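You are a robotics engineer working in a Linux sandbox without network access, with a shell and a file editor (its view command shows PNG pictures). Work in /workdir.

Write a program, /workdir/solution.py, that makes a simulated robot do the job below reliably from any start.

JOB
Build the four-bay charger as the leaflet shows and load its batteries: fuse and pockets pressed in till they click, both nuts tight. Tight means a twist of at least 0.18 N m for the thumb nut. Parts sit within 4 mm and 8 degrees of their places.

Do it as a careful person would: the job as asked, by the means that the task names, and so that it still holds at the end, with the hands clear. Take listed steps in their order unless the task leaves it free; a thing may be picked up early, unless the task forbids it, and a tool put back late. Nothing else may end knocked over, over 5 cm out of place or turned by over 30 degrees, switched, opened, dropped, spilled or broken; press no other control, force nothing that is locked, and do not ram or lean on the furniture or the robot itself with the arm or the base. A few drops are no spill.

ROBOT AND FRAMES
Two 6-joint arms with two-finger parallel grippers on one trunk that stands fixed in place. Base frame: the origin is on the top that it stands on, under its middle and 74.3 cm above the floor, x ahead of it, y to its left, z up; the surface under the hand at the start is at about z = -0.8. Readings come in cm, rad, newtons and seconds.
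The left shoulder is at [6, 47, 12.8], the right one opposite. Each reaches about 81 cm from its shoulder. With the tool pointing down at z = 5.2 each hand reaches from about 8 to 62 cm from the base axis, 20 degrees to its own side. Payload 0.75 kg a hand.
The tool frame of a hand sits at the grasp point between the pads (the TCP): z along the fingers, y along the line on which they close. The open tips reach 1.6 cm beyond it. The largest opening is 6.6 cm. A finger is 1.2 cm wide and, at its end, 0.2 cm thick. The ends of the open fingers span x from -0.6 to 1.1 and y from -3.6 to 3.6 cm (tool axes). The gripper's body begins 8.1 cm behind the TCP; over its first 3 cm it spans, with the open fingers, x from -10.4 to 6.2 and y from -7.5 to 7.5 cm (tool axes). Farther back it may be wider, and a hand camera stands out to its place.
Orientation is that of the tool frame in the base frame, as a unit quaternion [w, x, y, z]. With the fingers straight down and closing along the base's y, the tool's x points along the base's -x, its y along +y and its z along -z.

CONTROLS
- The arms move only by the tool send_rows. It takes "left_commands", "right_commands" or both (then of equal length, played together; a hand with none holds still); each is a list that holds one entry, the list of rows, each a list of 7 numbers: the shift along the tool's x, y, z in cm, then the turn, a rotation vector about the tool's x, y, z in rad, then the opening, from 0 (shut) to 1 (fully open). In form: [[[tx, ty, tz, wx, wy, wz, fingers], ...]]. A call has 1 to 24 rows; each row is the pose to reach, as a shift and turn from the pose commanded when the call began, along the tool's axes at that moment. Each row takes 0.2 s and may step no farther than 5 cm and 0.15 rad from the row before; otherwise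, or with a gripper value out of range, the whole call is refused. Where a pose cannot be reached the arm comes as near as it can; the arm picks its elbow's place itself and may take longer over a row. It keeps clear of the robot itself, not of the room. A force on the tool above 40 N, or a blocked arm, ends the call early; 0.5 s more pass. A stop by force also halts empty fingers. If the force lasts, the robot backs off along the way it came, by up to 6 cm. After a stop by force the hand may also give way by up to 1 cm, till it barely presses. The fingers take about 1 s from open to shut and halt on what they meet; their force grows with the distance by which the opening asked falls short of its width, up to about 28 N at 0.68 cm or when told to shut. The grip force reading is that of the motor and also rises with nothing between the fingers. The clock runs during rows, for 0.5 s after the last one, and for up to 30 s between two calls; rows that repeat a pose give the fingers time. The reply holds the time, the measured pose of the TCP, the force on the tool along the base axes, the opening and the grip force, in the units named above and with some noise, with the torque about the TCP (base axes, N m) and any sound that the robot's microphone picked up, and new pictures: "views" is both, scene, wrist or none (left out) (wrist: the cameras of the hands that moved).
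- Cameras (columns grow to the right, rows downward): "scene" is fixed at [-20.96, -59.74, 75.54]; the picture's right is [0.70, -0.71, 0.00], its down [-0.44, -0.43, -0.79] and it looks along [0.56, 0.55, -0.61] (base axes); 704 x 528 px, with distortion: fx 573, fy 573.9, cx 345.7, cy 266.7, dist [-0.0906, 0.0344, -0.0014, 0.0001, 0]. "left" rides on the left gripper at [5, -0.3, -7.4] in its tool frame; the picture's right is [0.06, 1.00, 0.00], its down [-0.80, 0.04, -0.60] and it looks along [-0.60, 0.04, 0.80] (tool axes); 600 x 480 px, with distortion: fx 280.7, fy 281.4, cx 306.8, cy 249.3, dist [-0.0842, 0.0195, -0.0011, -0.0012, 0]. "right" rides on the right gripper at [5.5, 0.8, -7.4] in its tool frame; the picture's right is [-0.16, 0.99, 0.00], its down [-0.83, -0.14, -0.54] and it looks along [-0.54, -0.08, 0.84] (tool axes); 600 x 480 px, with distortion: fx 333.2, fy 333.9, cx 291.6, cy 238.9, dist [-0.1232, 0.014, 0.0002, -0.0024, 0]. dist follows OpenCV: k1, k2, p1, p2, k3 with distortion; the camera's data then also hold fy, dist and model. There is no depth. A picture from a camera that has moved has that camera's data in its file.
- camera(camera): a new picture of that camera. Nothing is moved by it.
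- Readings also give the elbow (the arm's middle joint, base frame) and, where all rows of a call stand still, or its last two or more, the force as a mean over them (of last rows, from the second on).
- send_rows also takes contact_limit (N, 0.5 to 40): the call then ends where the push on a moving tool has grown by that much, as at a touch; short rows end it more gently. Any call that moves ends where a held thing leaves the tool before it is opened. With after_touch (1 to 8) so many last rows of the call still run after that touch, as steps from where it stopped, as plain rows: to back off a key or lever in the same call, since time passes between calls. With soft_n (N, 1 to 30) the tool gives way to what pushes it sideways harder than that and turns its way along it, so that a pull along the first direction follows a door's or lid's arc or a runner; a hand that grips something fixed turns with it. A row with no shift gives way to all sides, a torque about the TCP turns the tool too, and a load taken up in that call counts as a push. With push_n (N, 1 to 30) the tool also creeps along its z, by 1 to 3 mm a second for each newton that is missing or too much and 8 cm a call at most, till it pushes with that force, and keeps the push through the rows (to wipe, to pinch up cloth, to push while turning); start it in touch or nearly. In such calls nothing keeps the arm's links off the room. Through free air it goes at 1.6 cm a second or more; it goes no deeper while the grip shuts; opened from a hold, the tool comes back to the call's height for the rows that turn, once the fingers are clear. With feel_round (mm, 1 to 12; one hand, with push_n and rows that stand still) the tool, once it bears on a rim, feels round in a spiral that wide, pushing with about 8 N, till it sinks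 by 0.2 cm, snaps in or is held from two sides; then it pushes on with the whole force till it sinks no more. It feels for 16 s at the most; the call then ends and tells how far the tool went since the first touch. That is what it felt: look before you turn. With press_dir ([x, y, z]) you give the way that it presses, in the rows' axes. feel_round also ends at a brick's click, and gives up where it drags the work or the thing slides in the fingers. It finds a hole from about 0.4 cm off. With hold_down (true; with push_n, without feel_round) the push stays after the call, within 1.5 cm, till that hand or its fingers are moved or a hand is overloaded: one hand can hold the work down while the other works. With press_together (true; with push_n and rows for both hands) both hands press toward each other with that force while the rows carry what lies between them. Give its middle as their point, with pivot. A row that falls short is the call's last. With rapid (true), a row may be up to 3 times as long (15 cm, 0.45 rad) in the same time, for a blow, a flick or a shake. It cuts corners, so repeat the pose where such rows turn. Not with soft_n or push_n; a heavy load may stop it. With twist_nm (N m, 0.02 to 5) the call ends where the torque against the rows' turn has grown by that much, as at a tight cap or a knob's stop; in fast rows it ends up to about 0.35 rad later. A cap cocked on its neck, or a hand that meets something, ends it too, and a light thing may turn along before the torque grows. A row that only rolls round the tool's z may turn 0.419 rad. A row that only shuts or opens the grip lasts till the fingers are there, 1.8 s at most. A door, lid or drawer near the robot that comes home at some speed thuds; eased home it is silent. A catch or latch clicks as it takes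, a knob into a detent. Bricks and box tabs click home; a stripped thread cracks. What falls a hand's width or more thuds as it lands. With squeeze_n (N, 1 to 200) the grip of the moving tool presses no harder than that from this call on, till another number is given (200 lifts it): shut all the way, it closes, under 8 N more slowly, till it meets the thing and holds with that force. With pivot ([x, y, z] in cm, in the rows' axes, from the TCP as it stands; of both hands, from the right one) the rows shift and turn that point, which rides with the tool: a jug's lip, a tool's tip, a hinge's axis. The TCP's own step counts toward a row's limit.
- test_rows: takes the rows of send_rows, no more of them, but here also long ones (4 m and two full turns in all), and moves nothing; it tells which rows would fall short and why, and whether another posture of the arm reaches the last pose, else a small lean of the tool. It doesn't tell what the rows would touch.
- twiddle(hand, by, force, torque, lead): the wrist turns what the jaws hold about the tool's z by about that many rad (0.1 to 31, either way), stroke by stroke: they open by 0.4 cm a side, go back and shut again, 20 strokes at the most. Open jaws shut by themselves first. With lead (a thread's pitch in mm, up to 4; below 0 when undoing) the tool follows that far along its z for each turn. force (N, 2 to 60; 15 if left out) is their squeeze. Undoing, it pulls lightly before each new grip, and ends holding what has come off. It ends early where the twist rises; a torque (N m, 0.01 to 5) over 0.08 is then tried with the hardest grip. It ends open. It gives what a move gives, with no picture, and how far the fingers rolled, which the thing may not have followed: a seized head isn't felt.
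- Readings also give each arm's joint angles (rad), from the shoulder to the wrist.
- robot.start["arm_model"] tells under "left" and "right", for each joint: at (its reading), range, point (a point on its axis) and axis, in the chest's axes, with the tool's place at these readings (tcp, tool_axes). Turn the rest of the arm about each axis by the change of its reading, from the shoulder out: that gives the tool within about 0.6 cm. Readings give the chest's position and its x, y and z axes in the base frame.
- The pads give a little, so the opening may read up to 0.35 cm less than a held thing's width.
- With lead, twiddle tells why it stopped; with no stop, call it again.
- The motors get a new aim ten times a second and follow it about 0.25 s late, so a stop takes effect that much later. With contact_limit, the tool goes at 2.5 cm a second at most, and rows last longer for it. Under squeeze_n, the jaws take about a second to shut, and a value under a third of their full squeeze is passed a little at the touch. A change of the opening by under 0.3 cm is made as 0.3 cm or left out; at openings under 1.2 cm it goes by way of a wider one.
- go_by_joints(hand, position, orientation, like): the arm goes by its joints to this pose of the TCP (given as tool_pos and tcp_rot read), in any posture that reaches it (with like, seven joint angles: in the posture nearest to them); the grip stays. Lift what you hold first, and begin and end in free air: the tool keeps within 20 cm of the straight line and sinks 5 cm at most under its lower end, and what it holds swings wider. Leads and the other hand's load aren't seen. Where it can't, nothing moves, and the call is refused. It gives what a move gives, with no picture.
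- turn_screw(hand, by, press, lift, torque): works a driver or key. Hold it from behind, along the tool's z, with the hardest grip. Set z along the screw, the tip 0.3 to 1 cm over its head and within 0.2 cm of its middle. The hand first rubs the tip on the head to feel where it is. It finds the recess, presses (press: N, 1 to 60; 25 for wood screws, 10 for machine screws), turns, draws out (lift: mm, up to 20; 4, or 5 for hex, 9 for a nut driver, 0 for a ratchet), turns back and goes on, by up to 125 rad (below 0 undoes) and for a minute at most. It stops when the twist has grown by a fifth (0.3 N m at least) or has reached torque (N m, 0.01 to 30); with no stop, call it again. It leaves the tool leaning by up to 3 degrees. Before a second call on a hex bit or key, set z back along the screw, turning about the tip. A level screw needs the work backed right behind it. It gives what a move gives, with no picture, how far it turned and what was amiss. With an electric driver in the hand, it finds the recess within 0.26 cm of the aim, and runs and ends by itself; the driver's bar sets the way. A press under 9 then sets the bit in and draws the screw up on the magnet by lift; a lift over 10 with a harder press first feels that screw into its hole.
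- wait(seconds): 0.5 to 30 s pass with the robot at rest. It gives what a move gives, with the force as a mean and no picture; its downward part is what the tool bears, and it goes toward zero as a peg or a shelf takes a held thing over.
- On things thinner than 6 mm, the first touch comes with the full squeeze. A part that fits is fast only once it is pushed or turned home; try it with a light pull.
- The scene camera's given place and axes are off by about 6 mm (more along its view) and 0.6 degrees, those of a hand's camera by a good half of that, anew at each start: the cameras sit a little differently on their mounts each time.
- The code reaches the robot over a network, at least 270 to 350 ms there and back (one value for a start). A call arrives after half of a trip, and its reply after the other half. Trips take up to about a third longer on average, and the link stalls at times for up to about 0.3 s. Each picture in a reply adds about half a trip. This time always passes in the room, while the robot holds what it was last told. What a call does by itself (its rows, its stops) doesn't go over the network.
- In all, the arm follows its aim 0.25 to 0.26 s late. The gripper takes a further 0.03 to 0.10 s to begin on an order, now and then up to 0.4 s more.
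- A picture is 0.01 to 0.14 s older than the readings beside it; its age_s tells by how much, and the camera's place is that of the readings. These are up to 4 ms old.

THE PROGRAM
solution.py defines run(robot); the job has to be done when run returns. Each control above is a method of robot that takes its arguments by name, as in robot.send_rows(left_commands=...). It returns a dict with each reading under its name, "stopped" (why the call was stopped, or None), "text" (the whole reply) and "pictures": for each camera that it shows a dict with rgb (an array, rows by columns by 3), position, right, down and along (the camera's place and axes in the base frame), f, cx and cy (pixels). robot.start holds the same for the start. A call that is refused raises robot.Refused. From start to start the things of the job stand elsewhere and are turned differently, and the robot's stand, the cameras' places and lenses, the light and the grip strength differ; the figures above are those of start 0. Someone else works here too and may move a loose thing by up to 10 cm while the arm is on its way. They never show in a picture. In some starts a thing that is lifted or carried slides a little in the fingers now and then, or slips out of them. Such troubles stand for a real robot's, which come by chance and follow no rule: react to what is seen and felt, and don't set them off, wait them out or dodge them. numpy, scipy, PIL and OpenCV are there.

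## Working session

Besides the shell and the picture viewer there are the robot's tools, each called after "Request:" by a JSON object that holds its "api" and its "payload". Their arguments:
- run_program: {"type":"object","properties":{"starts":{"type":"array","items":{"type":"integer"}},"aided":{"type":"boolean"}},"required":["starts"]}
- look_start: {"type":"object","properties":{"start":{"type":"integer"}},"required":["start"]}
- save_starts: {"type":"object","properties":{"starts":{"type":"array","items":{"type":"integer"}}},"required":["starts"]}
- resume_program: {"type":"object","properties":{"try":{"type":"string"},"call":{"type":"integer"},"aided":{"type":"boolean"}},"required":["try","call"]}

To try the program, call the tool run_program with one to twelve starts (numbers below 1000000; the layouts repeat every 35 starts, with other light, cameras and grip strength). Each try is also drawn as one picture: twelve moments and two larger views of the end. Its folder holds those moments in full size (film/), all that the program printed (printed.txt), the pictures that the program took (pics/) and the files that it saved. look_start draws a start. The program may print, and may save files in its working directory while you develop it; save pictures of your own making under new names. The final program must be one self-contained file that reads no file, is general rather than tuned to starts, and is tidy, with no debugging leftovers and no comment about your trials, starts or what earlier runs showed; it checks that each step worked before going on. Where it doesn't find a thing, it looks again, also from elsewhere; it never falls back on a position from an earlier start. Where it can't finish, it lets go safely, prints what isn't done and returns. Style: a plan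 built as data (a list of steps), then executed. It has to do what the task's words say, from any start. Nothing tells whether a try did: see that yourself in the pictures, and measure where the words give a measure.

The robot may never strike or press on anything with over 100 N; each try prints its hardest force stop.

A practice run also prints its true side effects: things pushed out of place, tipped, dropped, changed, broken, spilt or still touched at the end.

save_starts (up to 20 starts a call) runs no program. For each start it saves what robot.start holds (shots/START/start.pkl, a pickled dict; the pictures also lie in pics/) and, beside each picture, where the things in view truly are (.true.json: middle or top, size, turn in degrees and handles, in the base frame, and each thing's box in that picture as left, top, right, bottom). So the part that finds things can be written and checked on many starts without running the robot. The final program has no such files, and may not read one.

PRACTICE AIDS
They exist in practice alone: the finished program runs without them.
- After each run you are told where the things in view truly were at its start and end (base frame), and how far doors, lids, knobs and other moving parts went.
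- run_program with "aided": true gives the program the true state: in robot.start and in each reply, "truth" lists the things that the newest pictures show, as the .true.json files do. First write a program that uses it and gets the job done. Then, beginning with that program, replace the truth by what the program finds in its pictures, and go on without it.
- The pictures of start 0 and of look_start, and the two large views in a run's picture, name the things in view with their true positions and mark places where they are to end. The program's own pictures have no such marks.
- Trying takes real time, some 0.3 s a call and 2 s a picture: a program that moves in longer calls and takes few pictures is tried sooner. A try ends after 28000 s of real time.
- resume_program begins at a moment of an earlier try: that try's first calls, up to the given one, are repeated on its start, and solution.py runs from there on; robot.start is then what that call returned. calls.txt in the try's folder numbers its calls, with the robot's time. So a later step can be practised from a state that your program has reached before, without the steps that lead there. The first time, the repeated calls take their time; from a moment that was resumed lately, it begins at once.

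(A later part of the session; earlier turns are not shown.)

View /workdir/runs/002_start1/pics/000_scene.png

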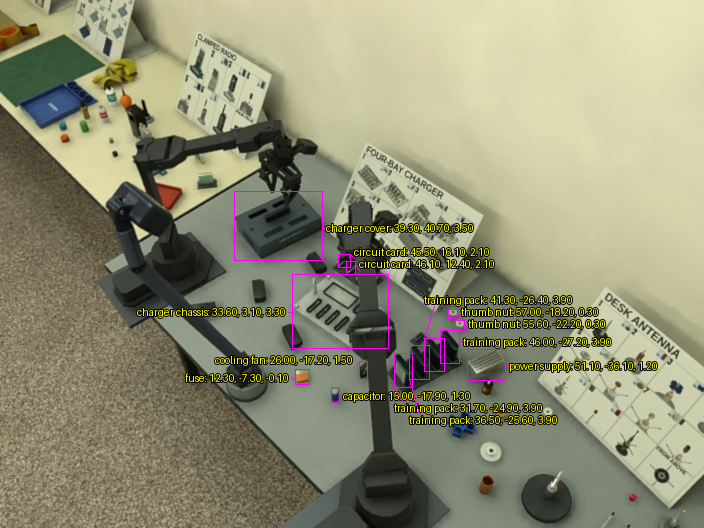

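View /workdir/runs/002_start1/pics/000_right.png

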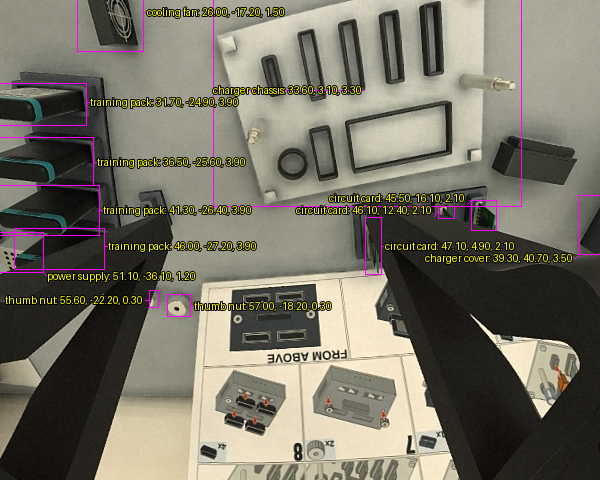

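View /workdir/runs/002_start1/pics/000_left.png

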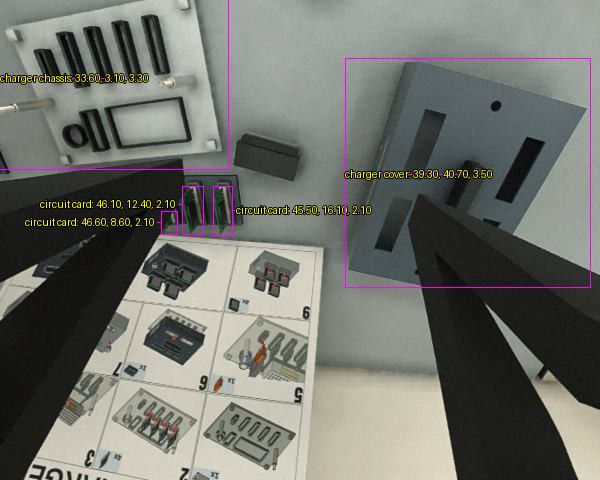

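```bash
cd /workdir; python3 - <<'E'
import pickle,json
for s in range(12):
    seen={}
    for c in ['scene','left','right']:
        for t in json.load(open(f'shots/{s}/pics/000_{c}.true.json'))['things']:
            seen[(t['name'],tuple(t['centre']))]=t
    st=pickle.load(open(f'shots/{s}/start.pkl','rb'))
    print('---',s, st['left_tool_pos'],st['right_tool_pos'],st['pictures']['scene']['position'],st['pictures']['scene']['f'],st['pictures']['left']['f'],st['pictures']['right']['f'])
    for k in sorted(seen):
        t=seen[k]; print('  ',{a:b for a,b in t.items() if a!='box'}.values())
E
```

```text
--- 0 [30.18, 29.0, 32.02] [39.46, -46.97, 20.28] [-20.96 -59.74  75.54] 573.0 280.7 333.2
   dict_values(['capacitor', [6.4, 6.5, 1.0], [2.0, 2.0, 3.6], 129.0, 0, [-0.8, 2.7]])
   dict_values(['charger chassis', [29.0, 18.4, 2.9], [21.3, 15.2, 7.5], -86.0, 0, [-0.8, 6.7]])
   dict_values(['charger cover', [43.5, 46.3, 3.1], [21.3, 15.2, 7.8], -81.0, 0, [-0.8, 7.0]])
   dict_values(['circuit card', [45.3, 11.9, 1.8], [0.8, 4.7, 4.1], 88.0, 0, [-0.2, 3.8]])
   dict_values(['circuit card', [45.6, 14.1, 1.8], [0.8, 4.7, 4.1], -92.0, 0, [-0.2, 3.8]])
   dict_values(['circuit card', [45.9, 17.7, 1.8], [0.8, 4.7, 4.1], 87.0, 0, [-0.2, 3.8]])
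   dict_values(['circuit card', [46.1, 21.4, 1.8], [0.8, 4.7, 4.1], 87.0, 0, [-0.2, 3.8]])
   dict_values(['cooling fan', [17.2, 4.0, 1.2], [1.2, 4.1, 4.1], 64.0, 0, [-0.8, 3.2]])
   dict_values(['fuse', [46.9, 29.2, -0.4], [0.9, 2.9, 3.4], -12.0, 90, [-0.8, 0.1]])
   dict_values(['power supply', [20.7, -16.5, 0.9], [8.5, 4.1, 3.5], 172.0, 0, [-0.8, 2.6]])
   dict_values(['thumb nut', [55.0, -7.4, 0.0], [2.4, 2.4, 1.6], -76.0, 0, [-0.8, 0.8]])
   dict_values(['thumb nut', [62.5, -6.7, 0.0], [2.4, 2.4, 1.6], -23.0, 0, [-0.8, 0.8]])
   dict_values(['training pack', [30.6, -9.8, 3.5], [6.0, 1.5, 7.5], 82.0, 0, [-0.2, 7.3]])
   dict_values(['training pack', [35.3, -10.4, 3.5], [6.0, 1.5, 7.5], -100.0, 0, [-0.2, 7.3]])
   dict_values(['training pack', [39.9, -11.1, 3.5], [6.0, 1.5, 7.5], 82.0, 0, [-0.2, 7.3]])
   dict_values(['training pack', [44.5, -11.7, 3.5], [6.0, 1.5, 7.5], 82.0, 0, [-0.2, 7.3]])
--- 1 [32.66, 26.04, 28.17] [35.21, -3.17, 21.9] [-36.75 -88.48 148.44] 663.6 312.5 310.0
   dict_values(['capacitor', [15.0, -17.9, 1.3], [2.1, 2.1, 3.7], -157.0, 0, [-0.6, 3.1]])
   dict_values(['charger chassis', [33.6, 3.1, 3.3], [22.1, 15.8, 7.8], -79.0, 0, [-0.6, 7.2]])
   dict_values(['charger cover', [39.3, 40.7, 3.5], [22.1, 15.8, 8.1], -5.0, 0, [-0.6, 7.5]])
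   dict_values(['circuit card', [45.5, 16.1, 2.1], [0.8, 4.8, 4.2], 98.0, 0, [0.0, 4.3]])
   dict_values(['circuit card', [46.1, 12.4, 2.1], [0.8, 4.8, 4.2], 98.0, 0, [0.0, 4.3]])
   dict_values(['circuit card', [46.6, 8.6, 2.1], [0.8, 4.8, 4.2], 98.0, 0, [0.0, 4.3]])
   dict_values(['circuit card', [47.1, 4.9, 2.1], [0.8, 4.8, 4.2], 98.0, 0, [0.0, 4.3]])
   dict_values(['cooling fan', [26.0, -17.2, 1.5], [1.3, 4.2, 4.2], -87.0, 0, [-0.6, 3.6]])
   dict_values(['fuse', [12.3, -7.3, -0.1], [0.9, 3.0, 3.6], 64.0, 90, [-0.6, 0.4]])
   dict_values(['power supply', [51.1, -36.1, 1.2], [8.8, 4.2, 3.6], -12.0, 0, [-0.6, 3.0]])
   dict_values(['thumb nut', [55.6, -22.2, 0.3], [2.5, 2.5, 1.7], -111.0, 0, [-0.6, 1.1]])
   dict_values(['thumb nut', [57.0, -18.2, 0.3], [2.5, 2.5, 1.7], 61.0, 0, [-0.6, 1.1]])
   dict_values(['training pack', [31.7, -24.9, 3.9], [6.2, 1.6, 7.8], -99.0, 0, [0.0, 7.8]])
   dict_values(['training pack', [36.5, -25.6, 3.9], [6.2, 1.6, 7.8], 81.0, 0, [0.0, 7.8]])
   dict_values(['training pack', [41.3, -26.4, 3.9], [6.2, 1.6, 7.8], 81.0, 0, [0.0, 7.8]])
   dict_values(['training pack', [46.0, -27.2, 3.9], [6.2, 1.6, 7.8], 81.0, 0, [0.0, 7.8]])
--- 2 [35.0, 3.86, 21.51] [33.84, -24.31, 25.11] [-33.96 109.02 119.48] 637.7 349.8 317.8
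   dict_values(['capacitor', [55.3, -30.3, 1.5], [1.9, 1.9, 3.3], 131.0, 0, [-0.2, 3.1]])
   dict_values(['charger chassis', [31.0, -2.5, 3.3], [19.8, 14.2, 7.0], -85.0, 0, [-0.2, 6.8]])
   dict_values(['charger cover', [44.5, 20.0, 3.5], [19.8, 14.2, 7.3], -88.0, 0, [-0.2, 7.1]])
   dict_values(['circuit card', [46.3, 6.1, 2.3], [0.8, 4.3, 3.8], 110.0, 0, [0.4, 4.2]])
   dict_values(['circuit card', [47.4, 2.9, 2.3], [0.8, 4.3, 3.8], 110.0, 0, [0.4, 4.2]])
   dict_values(['circuit card', [48.6, -0.3, 2.3], [0.8, 4.3, 3.8], 110.0, 0, [0.4, 4.2]])
   dict_values(['circuit card', [49.8, -3.5, 2.3], [0.8, 4.3, 3.8], 110.0, 0, [0.4, 4.2]])
   dict_values(['cooling fan', [48.2, -23.1, 1.7], [1.1, 3.8, 3.8], -13.0, 0, [-0.2, 3.6]])
   dict_values(['fuse', [32.5, -18.0, 0.2], [0.9, 2.7, 3.2], -31.0, 90, [-0.2, 0.7]])
   dict_values(['power supply', [28.4, 21.5, 1.4], [7.9, 3.8, 3.2], 16.0, 0, [-0.2, 3.0]])
   dict_values(['thumb nut', [19.8, -7.8, 0.6], [2.3, 2.3, 1.5], -159.0, 0, [-0.2, 1.3]])
   dict_values(['thumb nut', [41.1, -47.4, 0.6], [2.3, 2.3, 1.5], 138.0, 0, [-0.2, 1.3]])
   dict_values(['training pack', [23.0, -38.0, 3.9], [5.6, 1.4, 7.0], 52.0, 0, [0.4, 7.4]])
   dict_values(['training pack', [26.4, -40.7, 3.9], [5.6, 1.4, 7.0], 52.0, 0, [0.4, 7.4]])
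   dict_values(['training pack', [29.8, -43.4, 3.9], [5.6, 1.4, 7.0], 52.0, 0, [0.4, 7.4]])
   dict_values(['training pack', [33.2, -46.1, 3.9], [5.6, 1.4, 7.0], 52.0, 0, [0.4, 7.4]])
--- 3 [38.59, 33.31, 27.96] [34.4, -7.53, 22.33] [-14.19 -75.52 100.79] 657.0 320.7 306.9
   dict_values(['capacitor', [27.9, -15.1, 1.6], [2.2, 2.2, 3.8], -35.0, 0, [-0.3, 3.4]])
   dict_values(['charger chassis', [32.5, 6.0, 3.6], [22.6, 16.2, 7.9], -89.0, 0, [-0.3, 7.6]])
   dict_values(['charger cover', [43.5, 36.8, 3.8], [22.6, 16.2, 8.3], -86.0, 0, [-0.3, 8.0]])
   dict_values(['circuit card', [49.7, 13.4, 2.5], [0.9, 5.0, 4.3], 93.0, 0, [0.3, 4.6]])
   dict_values(['circuit card', [49.9, 9.5, 2.5], [0.9, 5.0, 4.3], 93.0, 0, [0.3, 4.6]])
   dict_values(['circuit card', [50.3, 1.8, 2.5], [0.9, 5.0, 4.3], 93.0, 0, [0.3, 4.6]])
   dict_values(['circuit card', [50.8, 4.1, 2.5], [0.9, 5.0, 4.3], 87.0, 0, [0.3, 4.6]])
   dict_values(['cooling fan', [30.6, 24.7, 1.8], [1.3, 4.3, 4.3], 13.0, 0, [-0.3, 4.0]])
   dict_values(['fuse', [13.7, -29.0, 0.2], [1.0, 3.1, 3.6], 34.0, 90, [-0.3, 0.6]])
   dict_values(['power supply', [13.2, -13.3, 1.5], [9.0, 4.3, 3.7], -105.0, 0, [-0.3, 3.3]])
   dict_values(['thumb nut', [13.5, 2.6, 0.5], [2.6, 2.6, 1.7], -57.0, 0, [-0.3, 1.4]])
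   dict_values(['thumb nut', [42.0, 20.7, 0.5], [2.6, 2.6, 1.7], -35.0, 0, [-0.3, 1.4]])
   dict_values(['training pack', [39.9, -22.5, 4.3], [6.4, 1.6, 8.0], 86.0, 0, [0.3, 8.3]])
   dict_values(['training pack', [44.8, -22.9, 4.3], [6.4, 1.6, 8.0], 86.0, 0, [0.3, 8.3]])
   dict_values(['training pack', [49.8, -23.2, 4.3], [6.4, 1.6, 8.0], 86.0, 0, [0.3, 8.3]])
   dict_values(['training pack', [54.7, -23.5, 4.3], [6.4, 1.6, 8.0], 85.0, 0, [0.3, 8.3]])
--- 4 [32.26, 14.21, 21.37] [32.59, -13.45, 23.39] [-71.68  92.25 111.46] 677.0 312.9 310.8
   dict_values(['capacitor', [54.2, -20.8, 0.9], [2.0, 2.0, 3.5], -153.0, 0, [-0.9, 2.6]])
   dict_values(['charger chassis', [25.2, 0.7, 2.8], [20.8, 14.8, 7.3], 84.0, 0, [-0.9, 6.4]])
   dict_values(['charger cover', [38.4, 27.1, 2.9], [20.8, 14.8, 7.6], -116.0, 0, [-0.9, 6.7]])
   dict_values(['circuit card', [43.8, 3.6, 1.7], [0.8, 4.6, 4.0], 101.0, 0, [-0.3, 3.7]])
   dict_values(['circuit card', [44.5, 1.5, 1.7], [0.8, 4.6, 4.0], 99.0, 0, [-0.3, 3.7]])
   dict_values(['circuit card', [45.2, -3.4, 1.7], [0.8, 4.6, 4.0], 101.0, 0, [-0.3, 3.7]])
   dict_values(['circuit card', [45.9, -6.9, 1.7], [0.8, 4.6, 4.0], 101.0, 0, [-0.3, 3.7]])
   dict_values(['cooling fan', [40.5, -16.9, 1.1], [1.2, 4.0, 4.0], 58.0, 0, [-0.9, 3.1]])
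   dict_values(['fuse', [26.1, -16.7, -0.4], [0.9, 2.9, 3.3], -152.0, 90, [-0.9, 0.0]])
   dict_values(['power supply', [3.2, 27.4, 0.8], [8.3, 4.0, 3.4], -136.0, 0, [-0.9, 2.5]])
   dict_values(['thumb nut', [20.1, -18.7, -0.1], [2.4, 2.4, 1.6], 137.0, 0, [-0.9, 0.7]])
   dict_values(['thumb nut', [37.2, -10.3, -0.1], [2.4, 2.4, 1.6], 106.0, 0, [-0.9, 0.7]])
   dict_values(['training pack', [26.3, -31.9, 3.4], [5.9, 1.5, 7.3], -91.0, 0, [-0.3, 7.1]])
   dict_values(['training pack', [30.9, -31.8, 3.4], [5.9, 1.5, 7.3], 91.0, 0, [-0.3, 7.1]])
   dict_values(['training pack', [35.4, -31.7, 3.4], [5.9, 1.5, 7.3], 91.0, 0, [-0.3, 7.1]])
   dict_values(['training pack', [40.0, -31.6, 3.4], [5.9, 1.5, 7.3], 91.0, 0, [-0.3, 7.1]])
--- 5 [29.53, 19.37, 25.86] [33.79, -9.87, 23.66] [-36.71 -67.89 148.18] 657.0 334.5 286.5
   dict_values(['capacitor', [57.6, -22.5, 1.2], [1.9, 1.9, 3.4], -20.0, 0, [-0.5, 2.9]])
   dict_values(['charger chassis', [29.7, -0.2, 3.1], [20.4, 14.6, 7.2], -86.0, 0, [-0.5, 6.7]])
   dict_values(['charger cover', [47.6, 38.6, 3.3], [20.4, 14.6, 7.5], -149.0, 0, [-0.5, 7.0]])
   dict_values(['circuit card', [44.6, 1.3, 2.1], [0.8, 4.5, 3.9], 69.0, 0, [0.1, 4.0]])
   dict_values(['circuit card', [45.9, 4.6, 2.1], [0.8, 4.5, 3.9], 69.0, 0, [0.1, 4.0]])
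   dict_values(['circuit card', [47.2, 7.9, 2.1], [0.8, 4.5, 3.9], 69.0, 0, [0.1, 4.0]])
   dict_values(['circuit card', [48.5, 11.1, 2.1], [0.8, 4.5, 3.9], 69.0, 0, [0.1, 4.0]])
   dict_values(['cooling fan', [16.2, -22.2, 1.5], [1.2, 3.9, 3.9], 8.0, 0, [-0.5, 3.4]])
   dict_values(['fuse', [22.6, -31.1, 0.0], [0.9, 2.8, 3.3], -98.0, 90, [-0.5, 0.4]])
   dict_values(['power supply', [12.8, 5.3, 1.2], [8.2, 3.9, 3.3], 87.0, 0, [-0.5, 2.8]])
   dict_values(['thumb nut', [13.2, -2.0, 0.3], [2.3, 2.3, 1.6], 148.0, 0, [-0.5, 1.1]])
   dict_values(['thumb nut', [46.2, -22.6, 0.3], [2.3, 2.3, 1.6], -83.0, 0, [-0.5, 1.1]])
   dict_values(['training pack', [29.2, -35.3, 3.7], [5.8, 1.4, 7.2], 114.0, 0, [0.1, 7.3]])
   dict_values(['training pack', [33.3, -33.5, 3.7], [5.8, 1.4, 7.2], 114.0, 0, [0.1, 7.3]])
   dict_values(['training pack', [37.3, -31.6, 3.7], [5.8, 1.4, 7.2], 114.0, 0, [0.1, 7.3]])
   dict_values(['training pack', [41.4, -29.8, 3.7], [5.8, 1.4, 7.2], 114.0, 0, [0.1, 7.3]])
--- 6 [27.77, 41.8, 30.97] [39.48, -46.89, 20.25] [-24.78 -36.14  97.37] 546.6 343.0 328.7
   dict_values(['capacitor', [37.6, 33.1, 0.9], [2.0, 2.0, 3.5], 167.0, 0, [-0.8, 2.7]])
   dict_values(['charger chassis', [20.0, 23.6, 2.8], [20.8, 14.8, 7.3], -154.0, 0, [-0.8, 6.5]])
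   dict_values(['charger cover', [52.0, 51.5, 3.0], [20.8, 14.8, 7.6], -112.0, 0, [-0.8, 6.8]])
   dict_values(['circuit card', [41.5, 15.2, 1.8], [0.8, 4.5, 4.0], 57.0, 0, [-0.2, 3.7]])
   dict_values(['circuit card', [43.4, 18.2, 1.8], [0.8, 4.5, 4.0], 57.0, 0, [-0.2, 3.7]])
   dict_values(['circuit card', [45.3, 21.2, 1.8], [0.8, 4.5, 4.0], 57.0, 0, [-0.2, 3.7]])
   dict_values(['circuit card', [47.2, 24.2, 1.8], [0.8, 4.5, 4.0], 57.0, 0, [-0.2, 3.7]])
   dict_values(['cooling fan', [29.0, 38.9, 1.2], [1.2, 4.0, 4.0], -95.0, 0, [-0.8, 3.1]])
   dict_values(['fuse', [48.5, 0.3, -0.4], [0.9, 2.9, 3.3], -128.0, 90, [-0.8, 0.1]])
   dict_values(['power supply', [37.6, 48.4, 0.9], [8.3, 4.0, 3.4], 79.0, 0, [-0.8, 2.6]])
   dict_values(['thumb nut', [26.3, 11.6, 0.0], [2.4, 2.4, 1.6], -12.0, 0, [-0.8, 0.8]])
   dict_values(['thumb nut', [32.8, 13.1, 0.0], [2.4, 2.4, 1.6], 28.0, 0, [-0.8, 0.8]])
   dict_values(['training pack', [18.2, -6.6, 3.4], [5.9, 1.5, 7.3], 56.0, 0, [-0.2, 7.1]])
   dict_values(['training pack', [21.9, -9.2, 3.4], [5.9, 1.5, 7.3], 56.0, 0, [-0.2, 7.1]])
   dict_values(['training pack', [25.7, -11.8, 3.4], [5.9, 1.5, 7.3], 56.0, 0, [-0.2, 7.1]])
   dict_values(['training pack', [29.5, -14.3, 3.4], [5.9, 1.5, 7.3], 56.0, 0, [-0.2, 7.1]])
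--- 7 [28.57, 38.9, 27.21] [39.49, -46.95, 20.26] [-21.1  -47.79  89.57] 677.0 300.1 305.7
   dict_values(['capacitor', [38.5, 5.9, 1.0], [1.9, 1.9, 3.3], 24.0, 0, [-0.6, 2.7]])
   dict_values(['charger chassis', [26.8, 13.8, 2.9], [19.8, 14.1, 7.0], -84.0, 0, [-0.6, 6.3]])
   dict_values(['charger cover', [34.9, 55.8, 3.0], [19.8, 14.1, 7.2], -76.0, 0, [-0.6, 6.6]])
   dict_values(['circuit card', [39.1, 19.7, 1.8], [0.8, 4.3, 3.8], 81.0, 0, [-0.1, 3.7]])
   dict_values(['circuit card', [39.6, 17.4, 1.8], [0.8, 4.3, 3.8], -95.0, 0, [-0.1, 3.7]])
   dict_values(['circuit card', [39.6, 23.0, 1.8], [0.8, 4.3, 3.8], 81.0, 0, [-0.1, 3.7]])
   dict_values(['circuit card', [40.1, 26.4, 1.8], [0.8, 4.3, 3.8], 81.0, 0, [-0.1, 3.7]])
   dict_values(['cooling fan', [48.0, -11.7, 1.3], [1.1, 3.8, 3.8], 168.0, 0, [-0.6, 3.2]])
   dict_values(['fuse', [40.3, 1.9, -0.2], [0.8, 2.7, 3.2], -92.0, 90, [-0.6, 0.2]])
   dict_values(['power supply', [30.3, -6.0, 1.0], [7.9, 3.8, 3.2], -137.0, 0, [-0.6, 2.6]])
   dict_values(['thumb nut', [23.3, 0.5, 0.1], [2.3, 2.3, 1.5], -137.0, 0, [-0.6, 0.9]])
   dict_values(['thumb nut', [41.8, -11.0, 0.1], [2.3, 2.3, 1.5], -115.0, 0, [-0.6, 0.9]])
   dict_values(['training pack', [27.1, -24.1, 3.4], [5.6, 1.4, 7.0], 90.0, 0, [-0.1, 6.9]])
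   dict_values(['training pack', [31.4, -24.1, 3.4], [5.6, 1.4, 7.0], 90.0, 0, [-0.1, 6.9]])
   dict_values(['training pack', [35.7, -24.1, 3.4], [5.6, 1.4, 7.0], 90.0, 0, [-0.1, 6.9]])
   dict_values(['training pack', [40.1, -24.1, 3.4], [5.6, 1.4, 7.0], 90.0, 0, [-0.1, 6.9]])
--- 8 [32.23, 14.27, 28.09] [33.11, -12.0, 20.96] [  1.21 100.    82.32] 644.1 351.1 330.1
   dict_values(['battery pocket', [28.9, 29.3, 0.1], [6.5, 2.2, 3.3], -25.0, 90, [-1.0, 1.2]])
   dict_values(['capacitor', [39.0, -20.9, 0.7], [1.9, 1.9, 3.4], 15.0, 0, [-1.0, 2.4]])
   dict_values(['charger chassis', [19.4, -6.0, 2.5], [20.1, 14.4, 7.1], 59.0, 0, [-1.0, 6.1]])
   dict_values(['charger cover', [46.1, 25.3, 2.7], [20.1, 14.4, 7.4], -93.0, 0, [-1.0, 6.4]])
   dict_values(['circuit card', [47.4, -3.4, 1.5], [0.8, 4.4, 3.8], 74.0, 0, [-0.4, 3.4]])
   dict_values(['circuit card', [48.4, -0.1, 1.5], [0.8, 4.4, 3.8], 74.0, 0, [-0.4, 3.4]])
   dict_values(['circuit card', [49.3, 3.2, 1.5], [0.8, 4.4, 3.8], 74.0, 0, [-0.4, 3.4]])
   dict_values(['circuit card', [50.3, 6.5, 1.5], [0.8, 4.4, 3.8], 74.0, 0, [-0.4, 3.4]])
   dict_values(['cooling fan', [11.1, -32.8, 0.9], [1.2, 3.8, 3.8], 97.0, 0, [-1.0, 2.8]])
   dict_values(['fuse', [26.1, -45.4, -0.6], [0.9, 2.8, 3.2], 71.0, 90, [-1.0, -0.1]])
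   dict_values(['power supply', [18.6, 30.0, 0.6], [8.1, 3.8, 3.3], -85.0, 0, [-1.0, 2.3]])
   dict_values(['thumb nut', [48.7, -19.7, -0.2], [2.3, 2.3, 1.5], 132.0, 0, [-1.0, 0.5]])
   dict_values(['training pack', [34.0, -36.5, 3.1], [5.7, 1.4, 7.1], 92.0, 0, [-0.4, 6.7]])
   dict_values(['training pack', [38.4, -36.3, 3.1], [5.7, 1.4, 7.1], 92.0, 0, [-0.4, 6.7]])
   dict_values(['training pack', [42.9, -36.2, 3.1], [5.7, 1.4, 7.1], 92.0, 0, [-0.4, 6.7]])
   dict_values(['training pack', [47.3, -36.0, 3.1], [5.7, 1.4, 7.1], 92.0, 0, [-0.4, 6.7]])
--- 9 [32.94, 12.49, 21.38] [32.34, -14.15, 24.1] [-2.53 51.4  89.89] 650.5 312.3 297.0
   dict_values(['capacitor', [42.6, -25.8, 1.1], [1.9, 1.9, 3.3], -166.0, 0, [-0.6, 2.8]])
   dict_values(['charger chassis', [20.4, -3.9, 3.0], [20.0, 14.3, 7.0], -35.0, 0, [-0.6, 6.5]])
   dict_values(['charger cover', [42.4, 26.1, 3.1], [20.0, 14.3, 7.3], -95.0, 0, [-0.6, 6.8]])
   dict_values(['circuit card', [38.3, -11.6, 1.9], [0.8, 4.4, 3.8], 75.0, 0, [0.0, 3.8]])
   dict_values(['circuit card', [39.9, -7.3, 1.9], [0.8, 4.4, 3.8], -106.0, 0, [0.0, 3.8]])
   dict_values(['circuit card', [40.0, -5.0, 1.9], [0.8, 4.4, 3.8], 75.0, 0, [0.0, 3.8]])
   dict_values(['circuit card', [40.9, -1.6, 1.9], [0.8, 4.4, 3.8], -103.0, 0, [0.0, 3.8]])
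   dict_values(['cooling fan', [35.7, -41.8, 1.3], [1.1, 3.8, 3.8], 39.0, 0, [-0.6, 3.3]])
   dict_values(['fuse', [40.8, -40.4, -0.1], [0.9, 2.8, 3.2], -76.0, 90, [-0.6, 0.3]])
   dict_values(['power supply', [26.5, -19.4, 1.1], [8.0, 3.8, 3.2], -3.0, 0, [-0.6, 2.7]])
   dict_values(['thumb nut', [1.3, -20.6, 0.2], [2.3, 2.3, 1.5], -91.0, 0, [-0.6, 1.0]])
   dict_values(['thumb nut', [2.8, -32.9, 0.2], [2.3, 2.3, 1.5], -162.0, 0, [-0.6, 1.0]])
   dict_values(['training pack', [22.0, -34.8, 3.5], [5.7, 1.4, 7.0], 96.0, 0, [0.0, 7.1]])
   dict_values(['training pack', [26.4, -34.4, 3.5], [5.7, 1.4, 7.0], 96.0, 0, [0.0, 7.1]])
   dict_values(['training pack', [30.7, -34.0, 3.5], [5.7, 1.4, 7.0], 96.0, 0, [0.0, 7.1]])
   dict_values(['training pack', [35.1, -33.5, 3.5], [5.7, 1.4, 7.0], 96.0, 0, [0.0, 7.1]])
--- 10 [29.69, 19.25, 28.15] [33.74, -10.12, 25.67] [-31.6  110.76 132.03] 663.6 341.0 279.7
   dict_values(['capacitor', [14.9, -2.4, 1.8], [2.1, 2.1, 3.7], -179.0, 0, [0.0, 3.7]])
   dict_values(['charger chassis', [27.4, 0.4, 3.9], [22.0, 15.8, 7.7], -94.0, 0, [0.0, 7.7]])
   dict_values(['charger cover', [43.7, 32.6, 4.0], [22.0, 15.8, 8.1], -84.0, 0, [0.0, 8.1]])
   dict_values(['circuit card', [40.9, 1.8, 2.7], [0.8, 4.8, 4.2], 77.0, 0, [0.6, 4.8]])
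   dict_values(['circuit card', [41.8, 5.5, 2.7], [0.8, 4.8, 4.2], 77.0, 0, [0.6, 4.8]])
   dict_values(['circuit card', [42.6, 9.2, 2.7], [0.8, 4.8, 4.2], 77.0, 0, [0.6, 4.8]])
   dict_values(['circuit card', [43.6, 11.5, 2.7], [0.8, 4.8, 4.2], 78.0, 0, [0.6, 4.8]])
   dict_values(['cooling fan', [33.8, 18.5, 2.1], [1.3, 4.2, 4.2], 91.0, 0, [0.0, 4.2]])
   dict_values(['fuse', [28.9, -17.0, 0.5], [0.9, 3.0, 3.5], 65.0, 90, [0.0, 0.9]])
   dict_values(['power supply', [42.2, -29.2, 1.8], [8.8, 4.2, 3.6], 76.0, 0, [0.0, 3.6]])
   dict_values(['thumb nut', [39.9, -2.9, 0.8], [2.5, 2.5, 1.7], 79.0, 0, [0.0, 1.7]])
   dict_values(['thumb nut', [40.3, -12.6, 0.8], [2.5, 2.5, 1.7], -26.0, 0, [0.0, 1.7]])
   dict_values(['training pack', [11.7, -30.8, 4.5], [6.2, 1.6, 7.8], 103.0, 0, [0.6, 8.4]])
   dict_values(['training pack', [16.4, -29.7, 4.5], [6.2, 1.6, 7.8], 103.0, 0, [0.6, 8.4]])
   dict_values(['training pack', [21.1, -28.7, 4.5], [6.2, 1.6, 7.8], 103.0, 0, [0.6, 8.4]])
   dict_values(['training pack', [25.8, -27.6, 4.5], [6.2, 1.6, 7.8], 103.0, 0, [0.6, 8.4]])
--- 11 [35.82, 21.42, 21.87] [33.06, -12.25, 21.77] [-67.96 101.3  100.44] 670.3 294.4 319.8
   dict_values(['capacitor', [46.6, -7.7, 1.6], [1.9, 1.9, 3.3], -176.0, 0, [0.0, 3.3]])
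   dict_values(['charger chassis', [34.4, 3.2, 3.5], [19.9, 14.2, 7.0], -80.0, 0, [0.0, 7.0]])
   dict_values(['charger cover', [42.0, 26.9, 3.6], [19.9, 14.2, 7.3], -81.0, 0, [0.0, 7.2]])
   dict_values(['circuit card', [48.5, 12.1, 2.4], [0.8, 4.4, 3.8], 97.0, 0, [0.5, 4.3]])
   dict_values(['circuit card', [49.0, 8.7, 2.4], [0.8, 4.4, 3.8], -84.0, 0, [0.5, 4.3]])
   dict_values(['circuit card', [49.4, 5.3, 2.4], [0.8, 4.4, 3.8], 97.0, 0, [0.5, 4.3]])
   dict_values(['circuit card', [49.9, 2.0, 2.4], [0.8, 4.4, 3.8], 97.0, 0, [0.5, 4.3]])
   dict_values(['cooling fan', [20.1, 11.0, 1.9], [1.1, 3.8, 3.8], -148.0, 0, [0.0, 3.8]])
   dict_values(['fuse', [25.5, -14.2, 0.4], [0.9, 2.7, 3.2], 6.0, 90, [0.0, 0.8]])
   dict_values(['power supply', [23.0, 23.7, 1.6], [8.0, 3.8, 3.2], -88.0, 0, [0.0, 3.2]])
   dict_values(['thumb nut', [13.6, -4.4, 0.7], [2.3, 2.3, 1.5], 149.0, 0, [0.0, 1.5]])
   dict_values(['thumb nut', [33.8, -12.6, 0.7], [2.3, 2.3, 1.5], -163.0, 0, [0.0, 1.5]])
   dict_values(['training pack', [21.4, -33.5, 4.0], [5.6, 1.4, 7.0], 99.0, 0, [0.5, 7.5]])
   dict_values(['training pack', [25.7, -32.8, 4.0], [5.6, 1.4, 7.0], 99.0, 0, [0.5, 7.5]])
   dict_values(['training pack', [30.0, -32.0, 4.0], [5.6, 1.4, 7.0], 99.0, 0, [0.5, 7.5]])
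   dict_values(['training pack', [34.3, -31.3, 4.0], [5.6, 1.4, 7.0], 99.0, 0, [0.5, 7.5]])
```

Request:
{"api": "save_starts", "payload": {"starts": [12,13,14,15,16,17,18,19]}}

```text
shots/12: start.pkl, pics/000_scene.true.json, pics/000_right.true.json, pics/000_left.true.json
shots/13: start.pkl, pics/000_scene.true.json, pics/000_right.true.json, pics/000_left.true.json
shots/14: start.pkl, pics/000_scene.true.json, pics/000_right.true.json, pics/000_left.true.json
shots/15: start.pkl, pics/000_scene.true.json, pics/000_right.true.json, pics/000_left.true.json
shots/16: start.pkl, pics/000_scene.true.json, pics/000_right.true.json, pics/000_left.true.json
shots/17: start.pkl, pics/000_scene.true.json, pics/000_right.true.json, pics/000_left.true.json
shots/18: start.pkl, pics/000_scene.true.json, pics/000_right.true.json, pics/000_left.true.json
shots/19: start.pkl, pics/000_scene.true.json, pics/000_right.true.json, pics/000_left.true.json
```

View /workdir/tmp/a.png

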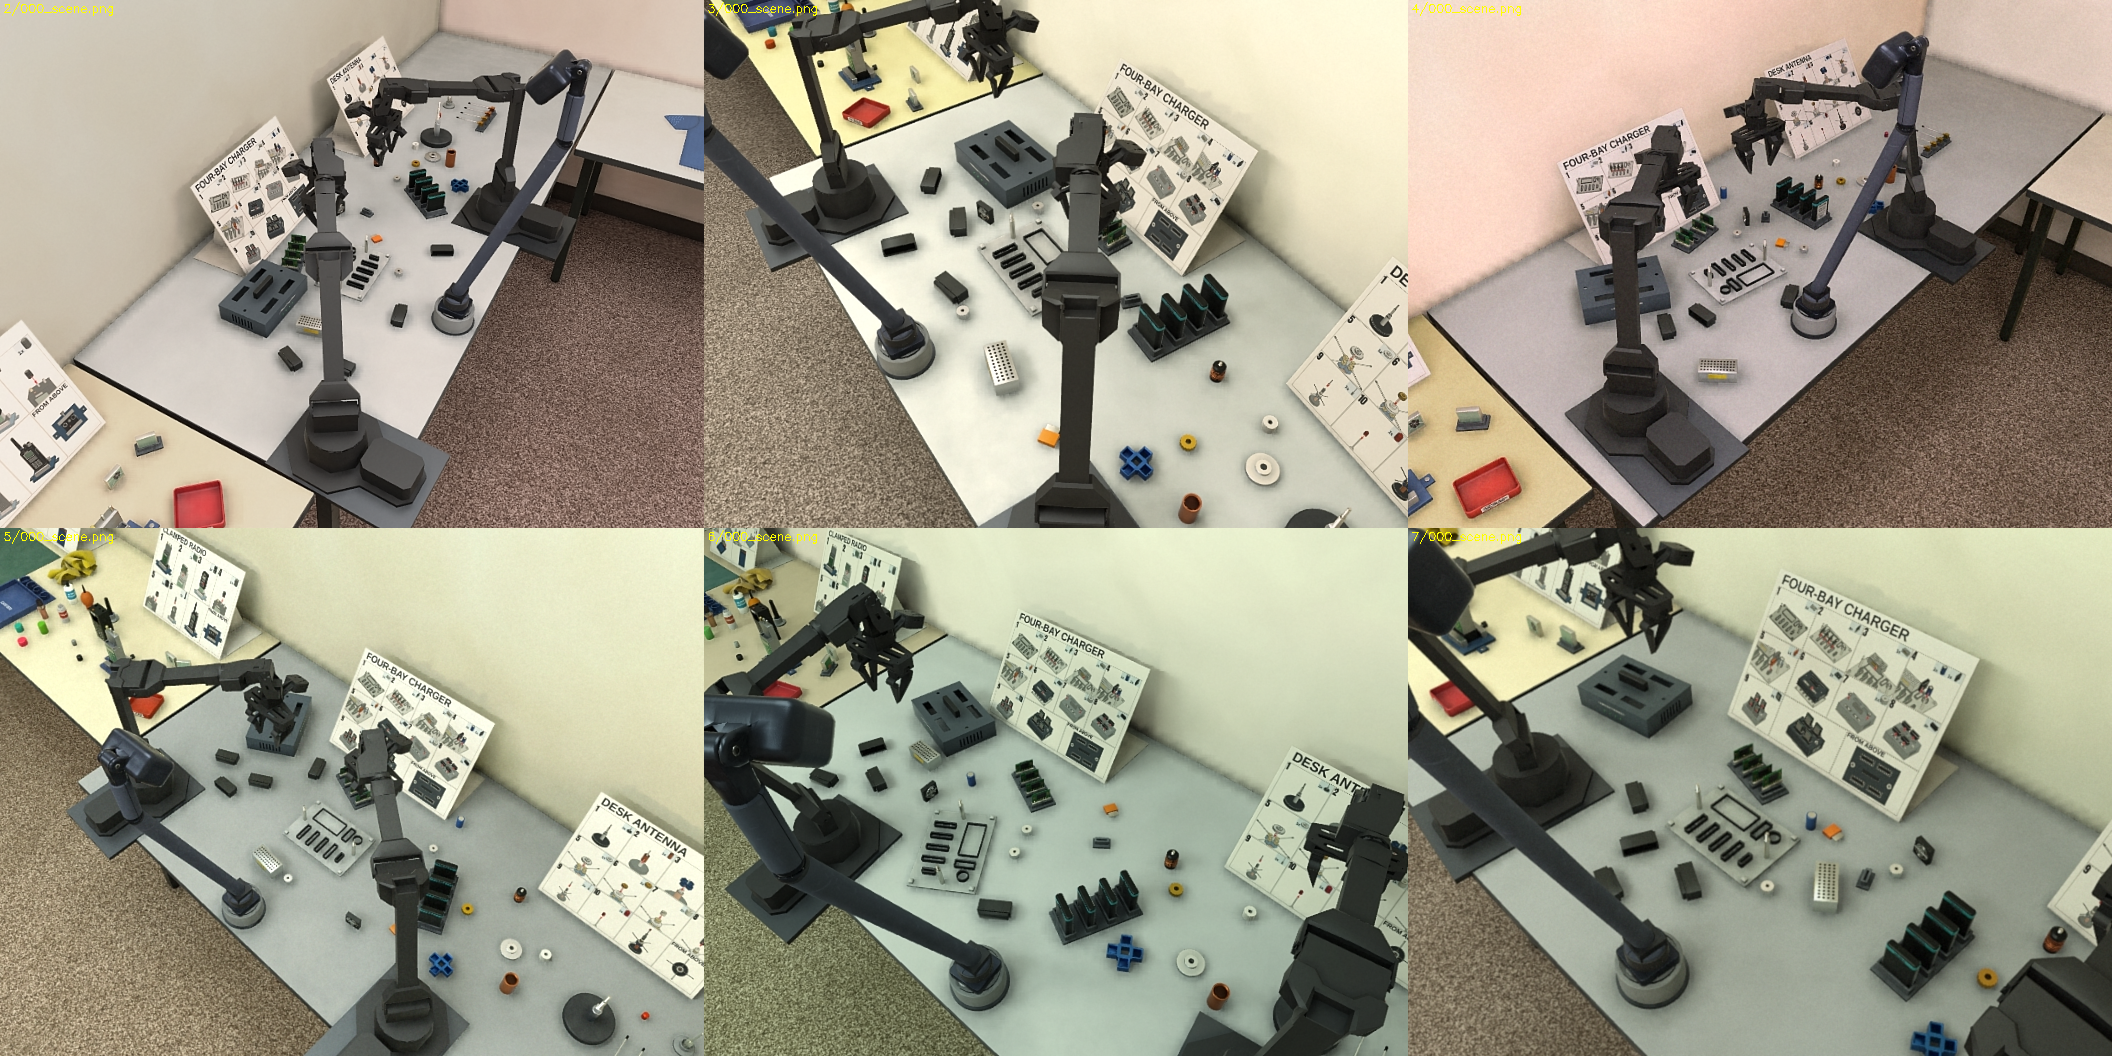

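View /workdir/tmp/b.png

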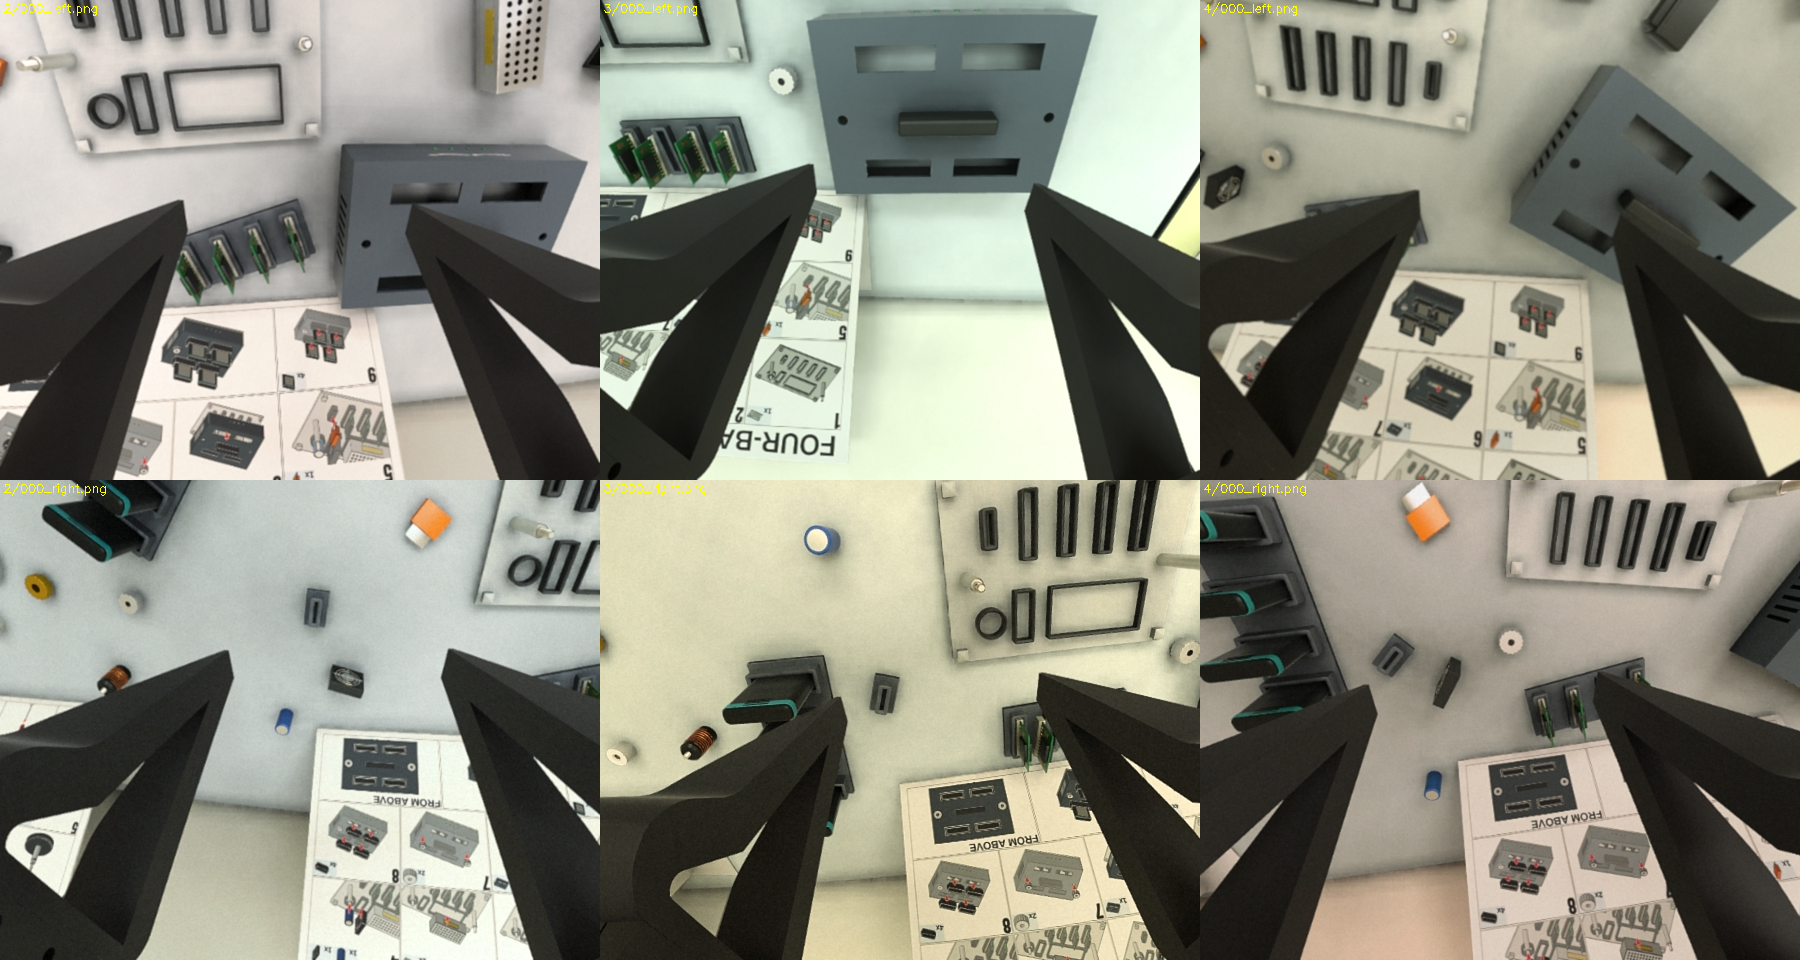

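```bash
cd /workdir; cat > solution.py <<'E'
import numpy as np, pickle, os, time
from scipy.spatial.transform import Rotation as Rot
LOG=[]
def Rq(q): return Rot.from_quat([q[1],q[2],q[3],q[0]]).as_matrix()
def qR(R):
    q=Rot.from_matrix(R).as_quat(); return [float(q[3]),float(q[0]),float(q[1]),float(q[2])]
def down(yaw,pitch=0):
    return Rot.from_euler('ZY',[yaw,-pitch],degrees=True).as_matrix()@np.diag([-1.,1,-1])
class Arm:
    def __init__(s,robot,side):
        s.r=robot;s.side=side;st=robot.start
        s.p=np.array(st[side+'_tool_pos']);s.R=Rq(st[side+'_tcp_rot']);s.g=1.
        c=st['pictures'][side]
        s.cp=s.R.T@(c['position']-s.p); s.cR=s.R.T@np.array([c['right'],c['down'],c['along']]).T
    def go(s,p,R,views='wrist',tag=''):
        p=np.array(p,float)
        d=s.R.T@(p-s.p);w=Rot.from_matrix(s.R.T@R).as_rotvec()
        n=int(max(np.linalg.norm(d)/3,np.linalg.norm(w)/0.14))+1
        rows=[[*map(float,d*k/n),*map(float,w*k/n),s.g] for k in list(range(1,n+1))+[n]][:24]
        t=time.time()
        o=s.r.send_rows(**{s.side+'_commands':[rows]},views=views)
        s.p=p;s.R=R
        o['tag']=tag;o['cmd']=(s.side,p,R);LOG.append(o)
        print(tag,round(time.time()-t,1),o['time'],o['stopped'],np.round(np.array(o[s.side+'_tool_pos'])-p,2),np.round(np.degrees(Rot.from_matrix(Rq(o[s.side+'_tcp_rot'])@R.T).as_rotvec()),1),o[s.side+'_ft_force'])
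        return o
    def look(s,pt,dist,yaw,pitch,tag='',views='wrist',v=-0.35):
        R=down(yaw,pitch)
        ray=R@s.cR@np.array([0,v,1]);ray/=np.linalg.norm(ray)
        return s.go(np.array(pt)-dist*ray-R@s.cp,R,views,tag)
def run(robot):
    print(os.getcwd(),os.listdir('.'),[a for a in dir(robot) if not a.startswith('_')])
    LOG.append(robot.start)
    print(robot.start.get('truth'))
    L=Arm(robot,'left');R=Arm(robot,'right')
    L.look([26.8,13.8,0],32,-50,0,'chassis')
    o=L.look([26.8,13.8,0],24,0,0,'chassis',views='both')
    print(o['text']);print(o.keys())
    L.look([26.8,13.8,0],24,-90,10,'chassis')
    L.look([39.6,22,2],20,-30,10,'cards')
    L.look([39.6,24,2],17,-80,30,'cards')
    L.look([58,22,16],22,0,45,'leaflet')
    L.look([58,12,16],22,0,45,'leaflet')
    L.look([58,2,16],22,0,45,'leaflet',views='both')
    L.look([35,50,4],28,0,20,'cover')
    L.look([35,56,4],26,60,20,'cover')
    R.look([33,-24,4],26,40,0,'packs')
    R.look([30,-24,4],19,0,30,'packs')
    R.look([30.3,-6,1],24,50,0,'psu')
    R.look([30.3,-6,1],17,100,15,'psu')
    R.look([46,-11,1],17,50,20,'fan')
    R.look([40,3,1],18,50,30,'fuse',views='both')
    pickle.dump(LOG,open('log.pkl','wb'))
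E
```

```text
(no output)
```

Request:
{"api": "run_program", "payload": {"starts": [7], "aided": true}}

```text
start 7: the program ran to its end; ended at 45 s after 16 calls; force stops 0; side effects: none; picture: runs/004_start7/film.png
truly, at the start (base frame, cm): charger chassis middle [26.8, 13.8, 2.9], turned -84.0 degrees; power supply middle [30.3, -6.0, 1.0], turned -137.0 degrees; circuit card middle [40.1, 26.4, 1.8], turned 81.0 degrees; circuit card middle [39.6, 23.0, 1.8], turned 81.0 degrees; circuit card middle [39.1, 19.7, 1.8], turned 81.0 degrees; circuit card middle [39.6, 17.4, 1.8], turned -95.0 degrees; cooling fan middle [48.0, -11.7, 1.3], turned 168.0 degrees; capacitor middle [38.5, 5.9, 1.0], turned 24.0 degrees; charger cover middle [34.9, 55.8, 3.0], turned -76.0 degrees; training pack middle [27.1, -24.1, 3.4], turned 90.0 degrees; training pack middle [31.4, -24.1, 3.4], turned 90.0 degrees; training pack middle [35.7, -24.1, 3.4], turned 90.0 degrees; training pack middle [40.1, -24.1, 3.4], turned 90.0 degrees; fuse middle [40.3, 1.9, -0.2], turned -92.0 degrees; thumb nut middle [41.8, -11.0, 0.1], turned -115.0 degrees; thumb nut middle [23.3, 0.5, 0.1], turned -137.0 degrees
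truly, at the end (base frame, cm): charger chassis middle [26.8, 13.8, 2.9], turned -84.0 degrees; power supply middle [30.3, -6.0, 1.0], turned -137.0 degrees; circuit card middle [40.1, 26.4, 1.8], turned 81.0 degrees; circuit card middle [39.6, 23.0, 1.8], turned 81.0 degrees; circuit card middle [39.1, 19.7, 1.8], turned 81.0 degrees; circuit card middle [39.6, 17.4, 1.8], turned -95.0 degrees; cooling fan middle [48.0, -11.7, 1.3], turned 168.0 degrees; capacitor middle [38.5, 5.9, 1.0], turned 24.0 degrees; charger cover middle [34.9, 55.8, 3.0], turned -76.0 degrees; training pack middle [27.1, -24.1, 3.4], turned 90.0 degrees; fuse middle [40.3, 1.9, -0.2], turned -92.0 degrees; thumb nut middle [41.8, -11.0, 0.1], turned -115.0 degrees; thumb nut middle [23.3, 0.5, 0.1], turned -137.0 degrees; battery pocket middle [3.9, 17.8, 0.5], turned -103.0 degrees; battery pocket middle [14.2, 10.0, 0.5], turned 67.0 degrees; battery pocket middle [18.8, 31.5, 0.5], turned -111.0 degrees
3, 0.5, 0.1], 'size': [2.3, 2.3, 1.5], 'yaw': -137.0, 'tilt': 0, 'foot_top_z': [-0.6, 0.9]}]
chassis 1.6 2.7 None [ 0.03  0.33 -0.53] [ 0.9 -0.2  0.3] [-2.3, 4.2, -2.1]
chassis 1.8 5.3 None [-0.09  0.3  -0.38] [ 1.1  0.  -0.5] [-2.5, 4.5, -1.1]
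time: 5.3
left_tool_pos: [23.86, 12.01, 14.88]
left_tcp_rot: [0.0, 0.004, 1.0, 0.01]
left_ft_force: [-2.5, 4.5, -1.1]
left_wrist_torque: [0.1, 0.0, -0.04]
left_grip_width: 6.6
left_grasp_force: 0.1
left_joint angles: [1.103, 0.152, 0.0, 1.646, -0.009, 1.361, 1.096]
left_elbow: [10.69, 37.71, 41.59]
right_tool_pos: [39.48, -46.95, 20.26]
right_tcp_rot: [-0.008, 0.001, 1.0, 0.0]
right_ft_force: [-1.9, 0.9, -1.2]
right_wrist_torque: [0.0, -0.14, 0.01]
right_grip_width: 6.6
right_grasp_force: 0.1
right_joint angles: [0.002, -0.066, 0.0, 1.735, 0.0, 1.491, 0.002]
right_elbow: [9.9, -46.98, 43.12]
left joints allow a turn about the tool's z of: [4.014, -1.92]
chest position: [0.0, 0.0, 12.8]
chest axes: [[1.0, 0.0, 0.0], [0.0, 1.0, 0.0], [0.0, 0.0, 1.0]]
dict_keys(['stopped', 'text', 'time', 'left_tool_pos', 'left_tcp_rot', 'left_ft_force', 'left_wrist_torque', 'left_grip_width', 'left_grasp_force', 'left_joint angles', 'left_elbow', 'right_tool_pos', 'right_tcp_rot', 'right_ft_force', 'right_wrist_torque', 'right_grip_width', 'right_grasp_force', 'right_joint angles', 'right_elbow', "left joints allow a turn about the tool's z of", 'chest position', 'chest axes', 'truth', 'pictures', 'tag', 'cmd'])
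chassis 1.9 9.0 None [ 0.08 -0.07 -0.34] [1.2 0.  0.2] [3.8, -4.5, 1.4]
cards 1.6 12.0 None [-0.13  0.27 -0.07] [0.5 0.  0. ] [-4.5, 4.2, -1.0]
cards 1.7 14.5 None [ 0.32 -0.07  0.34] [ 0.2 -0.6 -0.1] [-0.1, -0.4, 0.9]
leaflet 1.9 17.9 None [-0.24  0.18 -0.38] [ 0.5  0.1 -0.3] [-4.0, 4.7, -3.2]
leaflet 1.9 19.9 None [-0.07  0.19 -0.25] [ 0.7  0.3 -0.3] [-4.5, 6.8, -2.8]
leaflet 1.8 21.8 None [ 0.07 -0.03 -0.42] [ 0.8  0.2 -0.2] [-6.6, 11.8, -5.1]
cover 2.6 26.8 None [ 0.4  -0.09  0.1 ] [-0.2 -0.3 -0. ] [2.5, -1.3, 2.4]
cover 1.7 29.5 None [-0.2   0.05 -0.04] [-0.3  0.3 -0.4] [-3.9, 0.4, -3.0]
packs 1.8 32.3 None [-0.16 -0.35 -0.11] [-0.4 -0.4 -0.4] [-4.5, -3.5, -3.0]
packs 1.5 34.9 None [ 0.16 -0.17 -0.06] [-0.6 -0.1 -0.1] [2.3, 3.0, 0.9]
psu 1.8 37.6 None [-0.16 -0.16 -0.23] [-0.9 -0.7  0.1] [-4.5, -7.2, -2.1]
psu 1.6 40.2 None [ 0.12 -0.13 -0.91] [-1.6  0.1 -0.2] [5.5, 6.2, -0.8]
fan 1.7 42.8 None [-0.14 -0.03 -0.39] [-0.9  0.1  0.4] [-5.6, -4.5, 0.1]
fuse 1.7 45.0 None [-0.25 -0.29 -0.81] [-1.6 -0.1  0.2] [-3.6, -6.2, 0.4]
```

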